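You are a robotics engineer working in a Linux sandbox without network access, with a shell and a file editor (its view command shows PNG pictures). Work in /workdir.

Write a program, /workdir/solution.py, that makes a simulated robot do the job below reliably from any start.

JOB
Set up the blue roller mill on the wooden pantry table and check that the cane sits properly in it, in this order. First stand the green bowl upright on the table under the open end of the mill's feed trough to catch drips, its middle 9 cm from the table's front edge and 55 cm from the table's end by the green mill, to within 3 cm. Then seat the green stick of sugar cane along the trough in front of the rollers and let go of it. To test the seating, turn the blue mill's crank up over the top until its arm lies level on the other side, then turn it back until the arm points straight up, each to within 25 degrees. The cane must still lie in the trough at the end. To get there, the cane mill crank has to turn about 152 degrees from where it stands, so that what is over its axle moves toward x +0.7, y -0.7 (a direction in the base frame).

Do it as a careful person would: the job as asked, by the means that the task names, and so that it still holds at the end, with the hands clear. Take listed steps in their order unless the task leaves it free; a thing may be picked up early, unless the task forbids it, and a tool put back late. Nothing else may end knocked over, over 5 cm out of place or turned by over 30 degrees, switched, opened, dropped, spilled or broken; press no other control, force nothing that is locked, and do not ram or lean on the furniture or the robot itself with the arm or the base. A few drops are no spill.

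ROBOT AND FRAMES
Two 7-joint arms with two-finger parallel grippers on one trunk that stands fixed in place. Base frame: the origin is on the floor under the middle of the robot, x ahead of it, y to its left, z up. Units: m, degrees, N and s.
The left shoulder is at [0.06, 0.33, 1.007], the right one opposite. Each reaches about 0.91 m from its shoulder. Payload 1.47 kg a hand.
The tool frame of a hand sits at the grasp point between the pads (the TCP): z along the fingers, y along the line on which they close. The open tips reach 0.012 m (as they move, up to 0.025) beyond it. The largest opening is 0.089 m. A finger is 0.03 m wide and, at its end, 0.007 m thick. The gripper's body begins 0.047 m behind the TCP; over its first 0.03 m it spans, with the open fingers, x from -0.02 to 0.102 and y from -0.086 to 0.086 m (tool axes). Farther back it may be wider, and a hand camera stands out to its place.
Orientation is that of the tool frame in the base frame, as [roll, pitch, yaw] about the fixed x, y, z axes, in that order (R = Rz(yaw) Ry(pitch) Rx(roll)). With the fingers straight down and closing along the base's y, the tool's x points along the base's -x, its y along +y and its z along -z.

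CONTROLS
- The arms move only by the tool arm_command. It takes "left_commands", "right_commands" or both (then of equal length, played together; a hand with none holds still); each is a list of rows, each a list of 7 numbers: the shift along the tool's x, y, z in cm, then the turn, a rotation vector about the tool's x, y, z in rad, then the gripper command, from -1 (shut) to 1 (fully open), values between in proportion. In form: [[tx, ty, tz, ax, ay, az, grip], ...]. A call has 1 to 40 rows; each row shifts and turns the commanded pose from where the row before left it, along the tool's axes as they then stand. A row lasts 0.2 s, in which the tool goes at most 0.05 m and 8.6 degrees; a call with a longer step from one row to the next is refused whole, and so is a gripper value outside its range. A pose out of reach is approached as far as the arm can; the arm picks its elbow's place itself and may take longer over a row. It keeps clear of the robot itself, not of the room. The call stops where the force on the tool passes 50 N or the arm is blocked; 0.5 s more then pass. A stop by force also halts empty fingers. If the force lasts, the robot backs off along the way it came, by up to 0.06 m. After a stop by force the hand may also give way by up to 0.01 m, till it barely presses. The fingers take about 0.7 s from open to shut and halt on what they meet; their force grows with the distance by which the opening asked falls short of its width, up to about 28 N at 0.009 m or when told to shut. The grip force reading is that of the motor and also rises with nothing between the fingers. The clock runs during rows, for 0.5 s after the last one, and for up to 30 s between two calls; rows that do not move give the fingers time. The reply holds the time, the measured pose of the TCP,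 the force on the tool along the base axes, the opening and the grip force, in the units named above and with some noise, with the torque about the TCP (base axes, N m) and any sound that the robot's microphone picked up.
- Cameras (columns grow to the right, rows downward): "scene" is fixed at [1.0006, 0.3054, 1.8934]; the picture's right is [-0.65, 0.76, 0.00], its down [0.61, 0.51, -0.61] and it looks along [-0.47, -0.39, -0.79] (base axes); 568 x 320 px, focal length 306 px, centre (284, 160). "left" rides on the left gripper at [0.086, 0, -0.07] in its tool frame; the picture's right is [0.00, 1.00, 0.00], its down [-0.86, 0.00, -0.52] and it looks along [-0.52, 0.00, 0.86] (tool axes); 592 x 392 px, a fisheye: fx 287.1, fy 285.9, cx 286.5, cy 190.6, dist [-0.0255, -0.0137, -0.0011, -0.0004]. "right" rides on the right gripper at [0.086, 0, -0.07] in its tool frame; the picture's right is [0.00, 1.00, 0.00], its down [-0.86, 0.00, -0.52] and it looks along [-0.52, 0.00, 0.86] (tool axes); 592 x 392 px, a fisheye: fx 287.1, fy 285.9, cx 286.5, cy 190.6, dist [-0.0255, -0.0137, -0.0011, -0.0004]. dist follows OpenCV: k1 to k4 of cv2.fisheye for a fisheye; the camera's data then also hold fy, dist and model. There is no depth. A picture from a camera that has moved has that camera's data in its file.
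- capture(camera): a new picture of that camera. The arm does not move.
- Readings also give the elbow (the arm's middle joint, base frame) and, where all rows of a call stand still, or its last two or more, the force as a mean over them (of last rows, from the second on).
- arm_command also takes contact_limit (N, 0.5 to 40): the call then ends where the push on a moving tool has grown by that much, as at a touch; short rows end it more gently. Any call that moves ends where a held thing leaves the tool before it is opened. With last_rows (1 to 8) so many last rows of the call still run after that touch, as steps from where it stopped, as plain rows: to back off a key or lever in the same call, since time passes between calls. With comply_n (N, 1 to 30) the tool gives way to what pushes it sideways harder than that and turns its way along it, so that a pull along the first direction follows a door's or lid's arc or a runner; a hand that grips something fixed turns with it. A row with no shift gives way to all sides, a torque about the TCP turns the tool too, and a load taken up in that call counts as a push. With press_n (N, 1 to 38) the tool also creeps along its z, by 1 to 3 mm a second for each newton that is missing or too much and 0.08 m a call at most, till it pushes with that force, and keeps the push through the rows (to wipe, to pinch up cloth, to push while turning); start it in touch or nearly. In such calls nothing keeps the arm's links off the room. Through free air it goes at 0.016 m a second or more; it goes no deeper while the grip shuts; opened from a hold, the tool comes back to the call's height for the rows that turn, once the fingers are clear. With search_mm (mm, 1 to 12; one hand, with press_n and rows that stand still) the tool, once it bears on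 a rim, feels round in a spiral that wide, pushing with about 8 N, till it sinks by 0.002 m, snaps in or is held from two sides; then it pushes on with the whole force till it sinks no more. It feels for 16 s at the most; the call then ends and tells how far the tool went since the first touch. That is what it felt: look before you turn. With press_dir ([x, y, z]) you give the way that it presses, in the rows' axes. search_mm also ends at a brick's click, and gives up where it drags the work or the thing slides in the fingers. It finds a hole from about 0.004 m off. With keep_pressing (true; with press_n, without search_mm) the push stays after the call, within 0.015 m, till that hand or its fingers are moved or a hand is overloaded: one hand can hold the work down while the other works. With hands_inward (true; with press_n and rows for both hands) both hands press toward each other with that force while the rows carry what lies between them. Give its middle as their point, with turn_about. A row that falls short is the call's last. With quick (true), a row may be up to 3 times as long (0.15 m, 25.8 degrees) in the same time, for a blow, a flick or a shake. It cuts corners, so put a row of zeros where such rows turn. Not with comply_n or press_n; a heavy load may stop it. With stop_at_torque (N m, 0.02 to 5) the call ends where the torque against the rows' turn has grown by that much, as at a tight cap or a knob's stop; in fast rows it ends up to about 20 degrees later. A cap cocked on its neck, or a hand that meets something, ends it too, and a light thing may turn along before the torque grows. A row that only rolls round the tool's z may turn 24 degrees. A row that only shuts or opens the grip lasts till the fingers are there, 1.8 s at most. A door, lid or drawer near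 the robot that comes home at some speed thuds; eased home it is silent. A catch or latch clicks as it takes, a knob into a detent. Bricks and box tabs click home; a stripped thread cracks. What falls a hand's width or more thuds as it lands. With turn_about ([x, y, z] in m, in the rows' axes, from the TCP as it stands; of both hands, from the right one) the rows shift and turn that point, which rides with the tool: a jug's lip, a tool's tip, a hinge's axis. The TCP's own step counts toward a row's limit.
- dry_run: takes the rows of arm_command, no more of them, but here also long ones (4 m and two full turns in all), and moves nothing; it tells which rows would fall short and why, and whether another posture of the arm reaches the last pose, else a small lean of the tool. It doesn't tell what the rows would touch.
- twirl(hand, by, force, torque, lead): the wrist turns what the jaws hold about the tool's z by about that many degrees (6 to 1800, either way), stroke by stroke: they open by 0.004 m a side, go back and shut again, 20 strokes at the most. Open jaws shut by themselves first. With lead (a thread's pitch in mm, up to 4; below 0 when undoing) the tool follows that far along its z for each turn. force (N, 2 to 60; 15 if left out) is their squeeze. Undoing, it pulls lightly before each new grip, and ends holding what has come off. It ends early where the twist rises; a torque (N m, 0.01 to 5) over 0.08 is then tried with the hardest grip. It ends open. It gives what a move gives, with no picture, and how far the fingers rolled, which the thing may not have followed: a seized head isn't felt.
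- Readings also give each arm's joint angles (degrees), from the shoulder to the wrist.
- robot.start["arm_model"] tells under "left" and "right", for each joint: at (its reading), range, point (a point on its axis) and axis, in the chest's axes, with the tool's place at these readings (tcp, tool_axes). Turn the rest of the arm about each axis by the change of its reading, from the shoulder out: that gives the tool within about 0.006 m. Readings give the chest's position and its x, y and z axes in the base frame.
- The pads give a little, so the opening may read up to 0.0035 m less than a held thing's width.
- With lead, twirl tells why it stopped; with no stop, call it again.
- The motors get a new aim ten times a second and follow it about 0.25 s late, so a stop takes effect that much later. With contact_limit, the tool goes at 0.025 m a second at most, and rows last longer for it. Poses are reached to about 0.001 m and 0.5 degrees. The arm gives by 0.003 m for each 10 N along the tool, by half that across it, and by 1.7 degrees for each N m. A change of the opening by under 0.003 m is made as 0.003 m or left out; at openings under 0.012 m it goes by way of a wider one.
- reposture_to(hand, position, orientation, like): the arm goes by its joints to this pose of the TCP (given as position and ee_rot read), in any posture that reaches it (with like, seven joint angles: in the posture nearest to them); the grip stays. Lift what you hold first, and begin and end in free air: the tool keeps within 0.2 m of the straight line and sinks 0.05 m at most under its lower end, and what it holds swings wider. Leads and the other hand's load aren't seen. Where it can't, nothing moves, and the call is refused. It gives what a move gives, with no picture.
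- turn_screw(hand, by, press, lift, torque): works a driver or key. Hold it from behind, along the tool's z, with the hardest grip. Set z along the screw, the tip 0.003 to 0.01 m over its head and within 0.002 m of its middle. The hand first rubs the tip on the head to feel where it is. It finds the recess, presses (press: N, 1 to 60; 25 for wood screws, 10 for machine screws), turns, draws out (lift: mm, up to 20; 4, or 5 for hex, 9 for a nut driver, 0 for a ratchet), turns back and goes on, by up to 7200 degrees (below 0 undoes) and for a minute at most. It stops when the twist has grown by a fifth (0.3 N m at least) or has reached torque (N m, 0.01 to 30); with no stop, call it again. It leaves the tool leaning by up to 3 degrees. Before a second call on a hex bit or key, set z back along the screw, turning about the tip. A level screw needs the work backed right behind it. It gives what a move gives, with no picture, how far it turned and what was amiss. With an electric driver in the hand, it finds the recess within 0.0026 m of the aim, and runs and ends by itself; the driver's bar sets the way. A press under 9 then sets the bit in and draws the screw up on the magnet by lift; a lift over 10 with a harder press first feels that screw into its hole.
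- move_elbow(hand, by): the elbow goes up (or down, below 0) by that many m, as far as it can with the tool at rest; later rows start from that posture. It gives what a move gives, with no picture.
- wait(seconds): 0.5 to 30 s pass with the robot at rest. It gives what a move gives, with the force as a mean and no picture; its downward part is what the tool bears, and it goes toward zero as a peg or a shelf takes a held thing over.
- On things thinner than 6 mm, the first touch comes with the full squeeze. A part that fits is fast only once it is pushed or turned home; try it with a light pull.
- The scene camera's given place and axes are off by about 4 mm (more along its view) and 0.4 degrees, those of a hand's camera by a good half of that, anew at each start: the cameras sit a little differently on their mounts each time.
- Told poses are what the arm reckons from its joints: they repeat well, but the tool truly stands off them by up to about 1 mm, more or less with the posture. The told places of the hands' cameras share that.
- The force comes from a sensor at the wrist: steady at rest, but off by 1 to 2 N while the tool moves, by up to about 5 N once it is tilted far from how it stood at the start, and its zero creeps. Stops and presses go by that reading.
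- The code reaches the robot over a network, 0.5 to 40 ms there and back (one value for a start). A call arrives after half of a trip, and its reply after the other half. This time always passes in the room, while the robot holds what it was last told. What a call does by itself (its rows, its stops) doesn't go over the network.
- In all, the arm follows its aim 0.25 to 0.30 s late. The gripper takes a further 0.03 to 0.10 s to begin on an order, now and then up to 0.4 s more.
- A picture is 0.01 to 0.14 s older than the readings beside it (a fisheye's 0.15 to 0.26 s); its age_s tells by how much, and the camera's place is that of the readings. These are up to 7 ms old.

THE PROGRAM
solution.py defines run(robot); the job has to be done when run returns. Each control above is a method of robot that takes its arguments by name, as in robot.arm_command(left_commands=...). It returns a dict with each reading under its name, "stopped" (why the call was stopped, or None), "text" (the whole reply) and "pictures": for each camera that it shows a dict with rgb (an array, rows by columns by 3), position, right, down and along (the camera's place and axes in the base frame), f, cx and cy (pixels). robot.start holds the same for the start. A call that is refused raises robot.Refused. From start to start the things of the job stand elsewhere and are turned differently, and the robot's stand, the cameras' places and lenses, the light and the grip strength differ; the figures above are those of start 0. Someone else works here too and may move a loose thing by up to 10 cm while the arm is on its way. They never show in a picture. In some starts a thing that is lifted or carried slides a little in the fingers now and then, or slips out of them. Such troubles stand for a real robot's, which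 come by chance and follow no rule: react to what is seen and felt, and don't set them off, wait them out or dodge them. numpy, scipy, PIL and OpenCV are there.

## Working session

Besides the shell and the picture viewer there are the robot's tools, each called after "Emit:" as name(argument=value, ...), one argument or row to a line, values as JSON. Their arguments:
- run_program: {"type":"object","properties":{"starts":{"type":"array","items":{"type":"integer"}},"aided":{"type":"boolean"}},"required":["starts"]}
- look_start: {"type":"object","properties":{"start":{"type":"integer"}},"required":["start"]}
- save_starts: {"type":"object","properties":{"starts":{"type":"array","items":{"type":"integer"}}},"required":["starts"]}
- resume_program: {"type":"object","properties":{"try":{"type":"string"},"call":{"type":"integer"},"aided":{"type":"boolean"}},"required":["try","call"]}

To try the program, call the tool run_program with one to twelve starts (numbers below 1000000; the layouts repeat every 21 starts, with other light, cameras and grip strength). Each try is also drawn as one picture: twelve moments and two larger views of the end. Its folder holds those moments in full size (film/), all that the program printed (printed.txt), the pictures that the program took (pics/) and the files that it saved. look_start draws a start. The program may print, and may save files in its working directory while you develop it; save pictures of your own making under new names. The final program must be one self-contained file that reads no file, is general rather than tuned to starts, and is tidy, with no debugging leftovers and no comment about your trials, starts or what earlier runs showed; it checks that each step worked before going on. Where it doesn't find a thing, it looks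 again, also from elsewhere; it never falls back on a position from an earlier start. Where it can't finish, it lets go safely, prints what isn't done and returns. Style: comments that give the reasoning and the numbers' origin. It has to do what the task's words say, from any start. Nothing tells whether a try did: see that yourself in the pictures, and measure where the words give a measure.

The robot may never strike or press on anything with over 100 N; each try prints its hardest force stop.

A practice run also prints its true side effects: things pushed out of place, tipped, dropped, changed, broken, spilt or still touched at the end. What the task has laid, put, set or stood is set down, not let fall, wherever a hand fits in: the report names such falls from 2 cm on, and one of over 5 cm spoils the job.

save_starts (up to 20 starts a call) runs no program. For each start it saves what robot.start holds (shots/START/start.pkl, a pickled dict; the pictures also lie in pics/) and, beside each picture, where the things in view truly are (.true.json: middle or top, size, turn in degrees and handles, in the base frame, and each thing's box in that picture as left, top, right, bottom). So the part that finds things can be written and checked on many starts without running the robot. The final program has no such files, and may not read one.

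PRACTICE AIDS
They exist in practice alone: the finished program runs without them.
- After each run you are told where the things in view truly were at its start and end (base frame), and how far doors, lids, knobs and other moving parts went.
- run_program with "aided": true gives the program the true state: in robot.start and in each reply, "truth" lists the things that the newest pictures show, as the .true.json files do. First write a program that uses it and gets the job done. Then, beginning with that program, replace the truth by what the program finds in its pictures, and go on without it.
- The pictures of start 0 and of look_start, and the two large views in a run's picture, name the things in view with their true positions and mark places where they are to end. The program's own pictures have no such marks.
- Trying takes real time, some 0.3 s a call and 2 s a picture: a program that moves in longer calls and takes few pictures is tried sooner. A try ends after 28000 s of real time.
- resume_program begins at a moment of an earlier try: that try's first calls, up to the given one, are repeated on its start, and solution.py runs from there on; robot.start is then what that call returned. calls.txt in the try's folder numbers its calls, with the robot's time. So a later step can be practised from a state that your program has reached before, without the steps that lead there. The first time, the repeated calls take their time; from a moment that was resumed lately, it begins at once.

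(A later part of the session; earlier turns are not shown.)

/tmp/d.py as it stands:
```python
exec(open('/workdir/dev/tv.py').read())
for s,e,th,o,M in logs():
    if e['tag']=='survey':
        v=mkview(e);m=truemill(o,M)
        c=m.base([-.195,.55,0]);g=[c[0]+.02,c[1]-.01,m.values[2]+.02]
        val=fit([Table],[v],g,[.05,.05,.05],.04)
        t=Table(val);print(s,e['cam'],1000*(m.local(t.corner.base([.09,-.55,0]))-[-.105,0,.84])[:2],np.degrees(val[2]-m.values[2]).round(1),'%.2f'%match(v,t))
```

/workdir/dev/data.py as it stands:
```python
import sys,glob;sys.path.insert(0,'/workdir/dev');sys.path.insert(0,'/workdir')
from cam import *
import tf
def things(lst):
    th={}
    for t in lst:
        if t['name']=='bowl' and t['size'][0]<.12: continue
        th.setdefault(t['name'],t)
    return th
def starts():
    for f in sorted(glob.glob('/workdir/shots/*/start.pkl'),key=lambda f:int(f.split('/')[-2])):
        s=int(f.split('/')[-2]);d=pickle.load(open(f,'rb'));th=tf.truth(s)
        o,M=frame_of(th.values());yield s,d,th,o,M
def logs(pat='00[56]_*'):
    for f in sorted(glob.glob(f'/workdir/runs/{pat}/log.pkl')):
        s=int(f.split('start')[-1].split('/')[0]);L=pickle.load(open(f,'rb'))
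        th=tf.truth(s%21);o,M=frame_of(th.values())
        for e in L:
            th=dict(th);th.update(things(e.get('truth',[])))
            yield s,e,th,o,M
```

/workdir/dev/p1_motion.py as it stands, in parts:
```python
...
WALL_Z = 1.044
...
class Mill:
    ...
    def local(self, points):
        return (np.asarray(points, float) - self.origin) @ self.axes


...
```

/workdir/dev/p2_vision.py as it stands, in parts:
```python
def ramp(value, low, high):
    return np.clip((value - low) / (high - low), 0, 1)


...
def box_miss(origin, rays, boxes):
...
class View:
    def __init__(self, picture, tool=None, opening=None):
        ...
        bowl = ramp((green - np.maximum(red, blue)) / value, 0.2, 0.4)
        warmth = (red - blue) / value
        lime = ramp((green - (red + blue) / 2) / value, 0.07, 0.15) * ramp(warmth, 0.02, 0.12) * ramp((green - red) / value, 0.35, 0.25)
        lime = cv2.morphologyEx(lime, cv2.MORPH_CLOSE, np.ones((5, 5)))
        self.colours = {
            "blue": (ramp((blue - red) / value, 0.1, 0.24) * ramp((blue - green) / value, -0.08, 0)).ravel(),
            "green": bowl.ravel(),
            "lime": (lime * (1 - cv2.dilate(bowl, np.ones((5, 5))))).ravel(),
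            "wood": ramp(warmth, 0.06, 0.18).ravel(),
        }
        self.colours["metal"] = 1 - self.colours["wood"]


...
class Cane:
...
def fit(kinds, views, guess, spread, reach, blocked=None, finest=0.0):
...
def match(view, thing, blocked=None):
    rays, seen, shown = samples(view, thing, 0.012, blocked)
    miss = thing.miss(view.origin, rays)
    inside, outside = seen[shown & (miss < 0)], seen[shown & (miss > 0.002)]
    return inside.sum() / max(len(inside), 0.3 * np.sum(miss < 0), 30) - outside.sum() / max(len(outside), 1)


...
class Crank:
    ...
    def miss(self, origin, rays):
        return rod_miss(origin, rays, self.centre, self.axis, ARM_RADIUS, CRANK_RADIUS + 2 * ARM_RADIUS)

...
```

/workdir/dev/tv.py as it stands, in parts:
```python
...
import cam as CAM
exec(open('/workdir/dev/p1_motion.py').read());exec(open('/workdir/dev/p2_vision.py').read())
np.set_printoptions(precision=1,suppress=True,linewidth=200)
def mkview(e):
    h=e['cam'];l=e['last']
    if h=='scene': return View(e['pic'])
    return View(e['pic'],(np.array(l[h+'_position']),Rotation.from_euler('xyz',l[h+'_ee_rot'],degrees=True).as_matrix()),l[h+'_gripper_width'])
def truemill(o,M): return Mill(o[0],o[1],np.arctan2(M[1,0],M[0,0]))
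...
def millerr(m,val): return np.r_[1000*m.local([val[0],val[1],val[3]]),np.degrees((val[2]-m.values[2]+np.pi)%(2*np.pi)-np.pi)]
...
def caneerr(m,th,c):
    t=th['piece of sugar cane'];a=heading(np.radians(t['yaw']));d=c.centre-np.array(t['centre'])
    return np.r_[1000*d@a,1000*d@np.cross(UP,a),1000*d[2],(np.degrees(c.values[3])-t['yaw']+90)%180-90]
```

View /tmp/z.png

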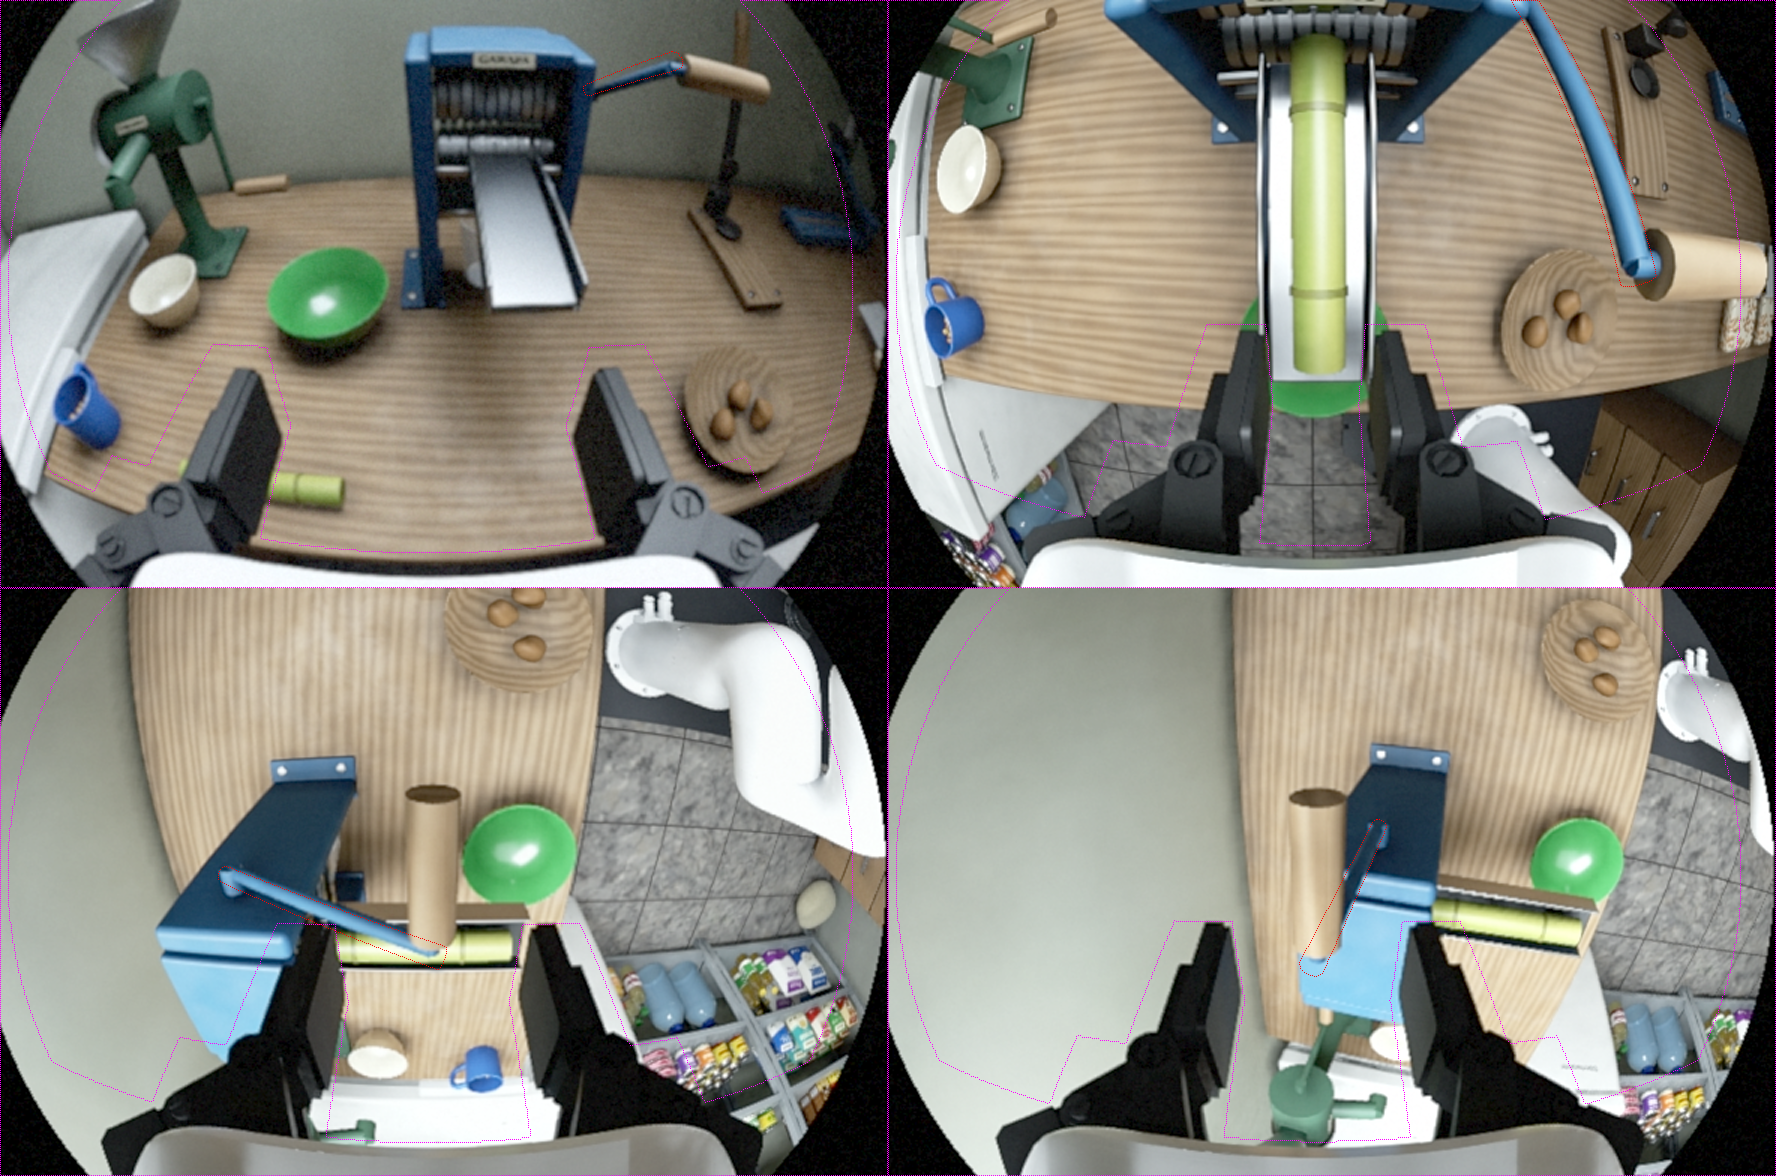

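```bash
cd /workdir && python3 - <<'E'
s=open('dev/p2_vision.py').read()
s=s.replace('''            "wood": ramp(warmth, 0.06, 0.18).ravel(),
        }
        self.colours["metal"] = 1 - self.colours["wood"]
''','''            "wood": ramp((red - blue) / np.percentile(red - blue, 80), 0.25, 0.5).ravel(),
            "metal": ramp(warmth, 0.18, 0.06).ravel(),
        }
''')
s+='''

def crank_angle(views, mill):
    places = [fit([Body, Trough], [view], mill.values, [0.01, 0.01, 0.01, 0.005], 0.015) for view in views]
    def score(angle):
        return sum(max(match(view, Crank([*place, angle])), 0) for view, place in zip(views, places))
    angles = np.radians(np.arange(-180, 180, 3))
    scores = [score(angle) for angle in angles]
    angle = angles[np.argmax(scores)]
    angle = fit([Crank], views[:1], [*places[0], angle], [0, 0, 0, 0, 0.05], 0.01)[4]
    return angle, max(scores), scores
'''
open('dev/p2_vision.py','w').write(s)
E
sed -i 's/^ARM_Y, ARM_RADIUS, HANDLE_Y = .*/ARM_Y, ARM_RADIUS, HANDLE_Y = -0.091, 0.005, -0.135/' dev/p1_motion.py
sed -i 's/CRANK_RADIUS + 2 \* ARM_RADIUS)/CRANK_RADIUS + ARM_RADIUS)/' dev/p2_vision.py
cat > /tmp/c.py <<'E'
exec(open('/workdir/dev/tv.py').read())
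for s,e,th,o,M in logs():
    if e['tag'] in('cane_left',) or e['cam']=='scene' and e['tag']=='crank_left':
        v=mkview(e);m=truemill(o,M);a=th['cane mill crank']['now']-180;t=time.time()
        b,q,sc=crank_angle([v],m);A=np.arange(-180,180,3);far=np.abs(A-np.degrees(b))>15
        print(s,e['tag'],e['cam'],a,'%.1f %.2f %.2f'%(np.degrees(b)-a,q,np.array(sc)[far].max()),round(time.time()-t,1))
E
export OMP_NUM_THREADS=1 OPENBLAS_NUM_THREADS=1; python3 /tmp/c.py > /tmp/o0 2>&1 & python3 /tmp/d.py > /tmp/o1 2>&1; wait; cat /tmp/o0 /tmp/o1
```

```text
0 cane_left scene -62.0 0.4 0.71 0.00 1.3
0 cane_left right -62.0 -3.1 0.81 0.00 1.0
0 crank_left scene 1.1999999999999886 -1.2 0.85 0.01 0.6
1 cane_left scene -62.0 1.7 0.40 0.00 0.5
1 cane_left right -62.0 -3.6 0.79 0.00 1.2
1 crank_left scene 1.0 1.0 0.84 0.00 0.7
10 cane_left scene -62.0 0.9 0.81 0.04 0.7
10 cane_left right -62.0 -4.3 0.83 0.00 0.9
10 crank_left scene 1.0 0.7 0.65 0.02 0.6
12 cane_left scene -62.0 -118.0 0.00 0.00 0.5
12 cane_left right -62.0 -5.1 0.68 0.00 0.7
12 crank_left scene 0.19999999999998863 162.0 0.50 0.10 0.6
13 cane_left scene -62.0 -0.4 0.97 0.09 0.4
13 cane_left right -62.0 -4.8 0.75 0.00 1.2
13 crank_left scene 0.4000000000000057 0.6 0.58 0.01 0.6
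14 cane_left scene -62.0 1.0 0.74 0.05 0.6
14 cane_left right -62.0 -5.0 0.72 0.00 1.1
14 crank_left scene 0.5 0.3 0.94 0.06 0.6
19 cane_left scene -62.0 14.2 0.58 0.07 0.8
19 cane_left right -62.0 -3.8 0.83 0.00 1.2
19 crank_left scene 0.6999999999999886 2.2 0.46 0.09 0.8
2 cane_left scene -62.0 -118.0 0.00 0.00 0.8
2 cane_left right -62.0 -4.5 0.76 0.00 1.5
2 crank_left scene 0.5999999999999943 -180.6 0.00 0.00 0.9
20 cane_left scene -62.0 -0.4 0.80 0.02 0.7
20 cane_left right -62.0 -4.4 0.82 0.00 1.1
20 crank_left scene 0.5 -0.2 0.95 0.07 0.6
7 cane_left scene -62.0 1.4 0.79 0.11 0.7
7 cane_left right -62.0 -4.6 0.77 0.00 1.1
7 crank_left scene 1.0999999999999943 0.6 0.54 0.10 0.6
8 cane_left scene -62.0 2.4 0.78 0.28 0.6
8 cane_left right -62.0 -4.2 0.77 0.00 1.2
8 crank_left scene 1.5 -0.0 0.40 0.06 1.1
1 right [-2.6 -7.4] 0.1 0.84
1 left [  5.9 -22. ] 0.4 0.44
10 right [-7.9  3.1] 0.0 0.84
10 left [ -2.9 -10.6] -0.5 0.85
12 right [-4.9 -2.3] 0.0 0.79
12 left [-0.6  0. ] 0.2 0.81
13 right [ -7.2 -10.4] -0.2 0.81
13 left [ -7.5 -11.9] -1.1 0.87
14 right [ -3.9 -15.5] 0.1 0.81
14 left [-57.5 -14.6] -6.5 0.45
19 right [ 0.9 -2.2] -0.0 0.82
19 left [-2.2 -3.6] -0.1 0.78
2 right [ -1.2 -14.2] -0.0 0.77
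2 left [ -3.2 -13.5] -0.3 0.84
20 right [-2.9  1.8] 0.2 0.90
20 left [-40.5 -12.3] -5.3 0.22
7 right [ -9.4 -19.1] 0.2 0.76
7 left [ 28.3 -14.1] 1.7 -0.17
8 right [-3.2  0. ] -0.2 0.81
8 left [-1.9 -8.3] 0.7 0.87
```

```bash
cd /workdir && cat > /tmp/c.py <<'E'
exec(open('/workdir/dev/tv.py').read())
R={}
for s,e,th,o,M in logs():
    if e['cam']!='scene' and e['tag'] in('cane_left','cane_over','cane_hover','crank_pre','bowl_left'):
        v=mkview(e);m=truemill(o,M)
        for name,kinds in(('both',[Body,Trough]),('body',[Body])):
            val=fit(kinds,[v],m.values,[.01,.01,.01,.005],.015)
            R.setdefault((e['tag'],name),[]).append(millerr(m,val))
for k,r in R.items(): r=np.array(r);print(k,r.mean(0),r.std(0),r[:,1])
E
cat > /tmp/d.py <<'E'
exec(open('/workdir/dev/tv.py').read())
for s,e,th,o,M in logs():
    if e['cam']!='scene' and e['tag'] in('cane_up','cane_over','cane_hover'):
        v=mkview(e);m=truemill(o,M);t=th['piece of sugar cane'];l=e['last'];h=e['cam']
        p=np.array(l[h+'_position']);R=Rotation.from_euler('xyz',l[h+'_ee_rot'],degrees=True).as_matrix()
        yaw=np.arctan2(R[1,0],R[0,0])
        val=fit([Cane],[v],[*t['centre'],yaw,0],[.01,.01,.01,.05,.15],.015);c=Cane(val)
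        print(s,e['tag'],caneerr(m,th,c),'pitch %.1f'%np.degrees(val[4]),'intool',1000*R.T@(c.centre-p),'true',1000*R.T@(t['centre']-p),'%.2f'%match(v,c),t['foot_top_z'])
E
export OMP_NUM_THREADS=1 OPENBLAS_NUM_THREADS=1; python3 /tmp/c.py > /tmp/o0 2>&1 & python3 /tmp/d.py > /tmp/o1 2>&1; wait; cat /tmp/o0 /tmp/o1
```

```text
('bowl_left', 'both') [-1.5  0.2  0.8 -0.4] [2.1 2.5 2.5 0.2] [-1.  -3.4  2.2  3.4  1.  -0.4 -1.9 -2.6  0.3  5.3 -0.8]
('bowl_left', 'body') [-1.5  0.2  0.8 -0.4] [2.1 2.5 2.5 0.2] [-1.  -3.4  2.2  3.4  1.  -0.4 -1.9 -2.6  0.3  5.3 -0.8]
('cane_over', 'both') [-1.4 -0.1  4.4 -0.1] [2.  1.4 2.5 0.2] [-2.1  2.1  0.  -0.8 -1.7 -0.7 -0.4 -0.7  2.5 -0.4  0.9]
('cane_over', 'body') [-1.7 -0.2  3.1 -0. ] [2.1 1.4 2.2 0.2] [-2.3  1.8 -1.1 -0.9 -1.7 -0.1 -0.4 -0.7  2.7  0.3  0.4]
('cane_hover', 'both') [-2.4  0.4  6.5  0.1] [1.9 1.6 2.3 0.2] [-1.3  2.9 -0.   0.6 -1.3 -1.2 -0.7 -0.7  3.2  0.9  2. ]
('cane_hover', 'body') [-2.3  0.8  3.4 -0.1] [1.9 1.7 2.6 0.2] [-0.9  3.3 -0.5  0.7 -0.6 -0.7 -0.9  0.2  4.   1.7  2.6]
('cane_left', 'both') [-2.9  0.  13.2 -0.1] [2.  1.5 2.2 0.1] [-2.3  1.9  0.3  0.5 -1.8 -1.3 -0.7 -1.   2.6  0.4  1.7]
('cane_left', 'body') [-2.1 -0.   2.5 -0. ] [2.1 1.6 1.6 0.2] [-2.   1.3  0.   0.5 -1.5 -0.9 -1.6 -1.4  3.2  0.4  1.8]
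('crank_pre', 'both') [-0.1 -3.8  2.5  0.4] [1.8 2.9 2.8 0.7] [-5.8 -0.6 -3.  -6.7 -3.8 -3.9 -2.7 -0.7 -9.5 -6.   0.7]
('crank_pre', 'body') [-1.4 -3.8  4.9  0.1] [1.7 2.7 2.3 0.2] [-6.2 -1.  -4.  -7.1 -4.9 -4.8 -3.3  0.7 -4.9 -7.3  0.4]
0 cane_up [ 0.5  1.8  3.4 -0.2] pitch 2.4 intool [45.4  1.7 33. ] true [44.5 -0.1 36.3] 0.86 [0.879, 0.91]
0 cane_over [0.5 0.8 1.  0.2] pitch 1.6 intool [43.9  1.4 35.6] true [44.   0.6 36.7] 0.89 [1.06, 1.092]
0 cane_hover [ 2.7  1.5  1.8 -0.3] pitch 3.9 intool [41.8  1.5 34.5] true [43.6  0.  37.2] 0.91 [1.043, 1.074]
1 cane_up [-1.1 -2.5  0.5 -0.2] pitch 1.1 intool [45.8 -2.3 37. ] true [44.6  0.2 37. ] 0.91 [0.877, 0.908]
1 cane_over [ 2.7 -2.9 -1.1  0.1] pitch 0.1 intool [41.8 -2.1 38.3] true [44.7  0.8 38.3] 0.92 [1.059, 1.09]
1 cane_hover [ 4.1 -1.8 -1.6  0.4] pitch 1.9 intool [40.6 -2.1 37.6] true [44.9 -0.3 37.7] 0.94 [1.042, 1.073]
10 cane_up [ 0.2 -2.7  4.6 -0.1] pitch 1.2 intool [31.2 -1.1 27.4] true [29.7  1.6 31.8] 0.88 [0.878, 0.908]
10 cane_over [ 3.6 -0.1  3.4 -0.2] pitch -2.6 intool [27.6  0.2 30.2] true [29.6  0.3 34.7] 0.92 [1.052, 1.093]
10 cane_hover [ 5.7  0.3  3.  -0.2] pitch -1.4 intool [25.6  0.1 29.9] true [29.8 -0.2 34.9] 0.93 [1.034, 1.075]
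12 cane_up [-2.2 -1.2  0.3 -0.2] pitch 1.0 intool [31.5 -1.5 32.3] true [29.3 -0.3 31.8] 0.86 [0.877, 0.908]
12 cane_over [ 0.7 -0.4 -1.2 -0.2] pitch 1.3 intool [27.4 -0.  33. ] true [28.5  0.3 32.1] 0.93 [1.057, 1.089]
12 cane_hover [ 1.6 -0.1 -1.8 -0.2] pitch 2.3 intool [26.6 -0.2 33.4] true [28.8 -0.1 32.4] 0.93 [1.04, 1.072]
13 cane_up [-0.9  0.5  3.9 -0.1] pitch 0.9 intool [31.2  0.7 29.7] true [28.8  0.3 33. ] 0.92 [0.878, 0.909]
13 cane_over [ 1.9  1.3  1.  -0.3] pitch 1.5 intool [27.7  1.7 31.4] true [29.   0.5 33. ] 0.92 [1.058, 1.089]
13 cane_hover [ 4.1  0.8 -0.1 -0.4] pitch 2.9 intool [26.   1.5 30.9] true [29.8  0.7 32.4] 0.93 [1.041, 1.072]
14 cane_up [ 0.5 -0.5 -0.8  0.2] pitch 0.9 intool [27.6 -0.2 32.8] true [28.4  0.3 32.2] 0.91 [0.877, 0.908]
14 cane_over [ 3.4  0.9 -2.2  0.1] pitch 2.0 intool [24.7  1.  33.2] true [28.7  0.1 32.5] 0.95 [1.058, 1.089]
14 cane_hover [ 5.5  0.9 -3.3  0.2] pitch 3.5 intool [22.5  1.2 33.3] true [28.9  0.2 32.4] 0.96 [1.041, 1.071]
19 cane_up [3.9 1.3 1.1 0.3] pitch 0.5 intool [24.9  0.6 29.8] true [28.  -0.7 32.3] 0.86 [0.877, 0.908]
19 cane_over [-0.6  0.8  2.5  0.3] pitch -0.2 intool [27.1 -0.8 30.5] true [25.6 -1.6 32.6] 0.89 [1.057, 1.089]
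19 cane_hover [ 1.8  0.9  1.1 -0.2] pitch 1.1 intool [24.6 -0.6 30.7] true [25.8 -1.6 32.4] 0.93 [1.039, 1.071]
2 cane_up [ 3.2  1.3 -2.3  0.4] pitch 0.8 intool [24.2  1.9 32.3] true [28.   0.6 31.3] 0.90 [0.877, 0.908]
2 cane_over [-0.3  1.3 -1.9  0.1] pitch -0.2 intool [27.1  0.8 33.4] true [27.5 -0.5 31.6] 0.93 [1.058, 1.09]
2 cane_hover [ 1.8  0.7 -3.5  0.2] pitch 1.5 intool [24.8  1.1 33.6] true [27.8  0.4 31. ] 0.95 [1.041, 1.072]
20 cane_up [-1.5 -1.9  4.3 -0.2] pitch 0.8 intool [45.8 -2.2 34.2] true [42.8 -0.3 37.7] 0.90 [0.878, 0.908]
20 cane_over [ 0.  -3.5  2.4  0.1] pitch -1.8 intool [44.  -2.2 36. ] true [43.1  1.3 38.3] 0.92 [1.058, 1.089]
20 cane_hover [ 2.9 -2.9  1.3  0.1] pitch 1.3 intool [41.2 -1.9 35.1] true [43.4  1.  37.4] 0.92 [1.041, 1.072]
7 cane_up [-4.6 -0.3  5.8 -0.1] pitch 0.8 intool [35.1 -0.6 27.6] true [28.7 -0.3 31.2] 0.89 [0.876, 0.907]
7 cane_over [ 0.5 -0.3  3.5 -0.3] pitch 1.7 intool [29.3 -0.4 28.4] true [28.4 -0.  31.8] 0.94 [1.059, 1.09]
7 cane_hover [ 2.6 -0.5  2.5 -0.2] pitch 3.7 intool [27.2 -0.4 28.1] true [28.6  0.1 31.4] 0.95 [1.042, 1.074]
8 cane_up [ 0.4 -0.7  3.8 -0.2] pitch 0.8 intool [31.  -0.9 28.4] true [29.9 -0.2 32.1] 0.80 [0.878, 0.908]
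8 cane_over [ 6.1 -2.   1.9  0.1] pitch 1.1 intool [25.7 -1.8 28.7] true [30.6  0.2 32.8] 0.89 [1.058, 1.089]
8 cane_hover [ 8.7 -1.3  1.5 -0.1] pitch 3.6 intool [23.  -1.8 27.7] true [30.4 -0.5 32.4] 0.92 [1.042, 1.073]
```

```bash
cd /workdir && python3 - <<'E'
s=open('dev/p2_vision.py').read()
s=s.replace('''"metal": ramp(warmth, 0.18, 0.06).ravel(),''','''"metal": (np.maximum(ramp(warmth, 0.18, 0.06), lime) * (1 - bowl)).ravel(),''')
open('dev/p2_vision.py','w').write(s)
E
cat > /tmp/c.py <<'E'
exec(open('/workdir/dev/tv.py').read())
class T2(Trough):
    def __init__(s,v): super().__init__(v[:4]);s.v=v
    def miss(s,o,r):
        w,x,top=s.v[4:7]
        return box_miss(s.mill.local(o),r@s.mill.axes,[((x,-w,1.024),(.085,w,1.027)),((x,w-.002,1.024),(.085,w,top)),((x,-w,1.024),(.085,.002-w,top))])
class B2(Body):
    def __init__(s,v): super().__init__(v[:4]);s.v=v
    def miss(s,o,r):
        x0,x1,y,top,foot=s.v[4:9]
        return box_miss(s.mill.local(o),r@s.mill.axes,[((x0,.055,.84),(x1,y,top-.004)),((x0,-y,.84),(x1,-.055,top-.004)),((x0,-.055,1.106),(x1,.055,top)),((x0,.055,.84),(x1,foot,.846)),((x0,-foot,.84),(x1,-.055,.846))])
R={}
for s,e,th,o,M in logs():
    if e['cam']!='scene' and e['tag'] in('cane_left','cane_over','survey','crank_pre','crank_left','bowl_left'):
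        v=mkview(e);m=truemill(o,M);k=e['tag']+e['cam'][0]
        if sys.argv[1]=='t' and not k.startswith(('crank','bowl')):
            val=fit([T2],[v],[*m.values,.026,-.085,WALL_Z],[.004,.004,.01,0,.004,0,0],.008)
            R.setdefault(k,[]).append(np.r_[millerr(m,val),1000*val[4:]])
        if sys.argv[1]=='b':
            val=fit([B2],[v],[*m.values,.08,.17,.073,1.124,.098],[0,0,0,0,.005,.005,.005,.005,.005],.01)
            R.setdefault(k,[]).append(np.r_[1000*val[4:]])
for k,r in R.items(): r=np.array(r);print(k,len(r),r.mean(0),r.std(0))
E
export OMP_NUM_THREADS=1 OPENBLAS_NUM_THREADS=1; python3 /tmp/c.py t > /tmp/o0 2>&1 & python3 /tmp/c.py b > /tmp/o1 2>&1; wait; cat /tmp/o0 /tmp/o1
```

```text
cane_overr 11 [ -10.8   -0.1    0.    -0.1   27.6  -85.  1044. ] [3.8 1.4 0.  0.1 0.4 0.  0. ]
cane_leftr 11 [   0.1    0.1    0.    -0.1   27.7  -85.  1044. ] [2.5 1.5 0.  0.1 0.4 0.  0. ]
surveyr 10 [   0.1    0.4    0.     0.1   26.1  -85.  1044. ] [3.  1.1 0.  0.1 0.4 0.  0. ]
surveyl 10 [  -0.8   -0.1    0.     0.1   26.3  -85.  1044. ] [2.7 2.5 0.  0.1 0.7 0.  0. ]
bowl_leftl 3 [  74.3  167.8   71.6 1124.    97.4] [2.2 1.7 0.9 0.  1.8]
cane_overr 11 [  78.1  170.    72.6 1124.    99.6] [2.2 0.1 0.8 0.  0.9]
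cane_leftr 11 [  77.8  170.    72.7 1125.1   99.1] [2.2 0.1 0.7 1.6 0.7]
crank_prer 11 [  80.3  172.9   73.8 1126.1   99.9] [2.5 1.8 1.8 2.1 2.4]
crank_leftr 11 [  78.5  166.5   78.2 1120.    99.5] [2.1 6.7 6.2 5.7 3. ]
surveyr 10 [  85.2  172.1   74.4 1125.9   98.8] [4.6 1.8 1.5 2.3 1.7]
surveyl 10 [  81.2  170.    73.4 1124.3   97. ] [6.7 2.4 2.1 2.5 2.5]
bowl_leftr 8 [  79.3  169.    72.8 1124.    99.2] [3.7 3.  1.2 0.  2.1]
```

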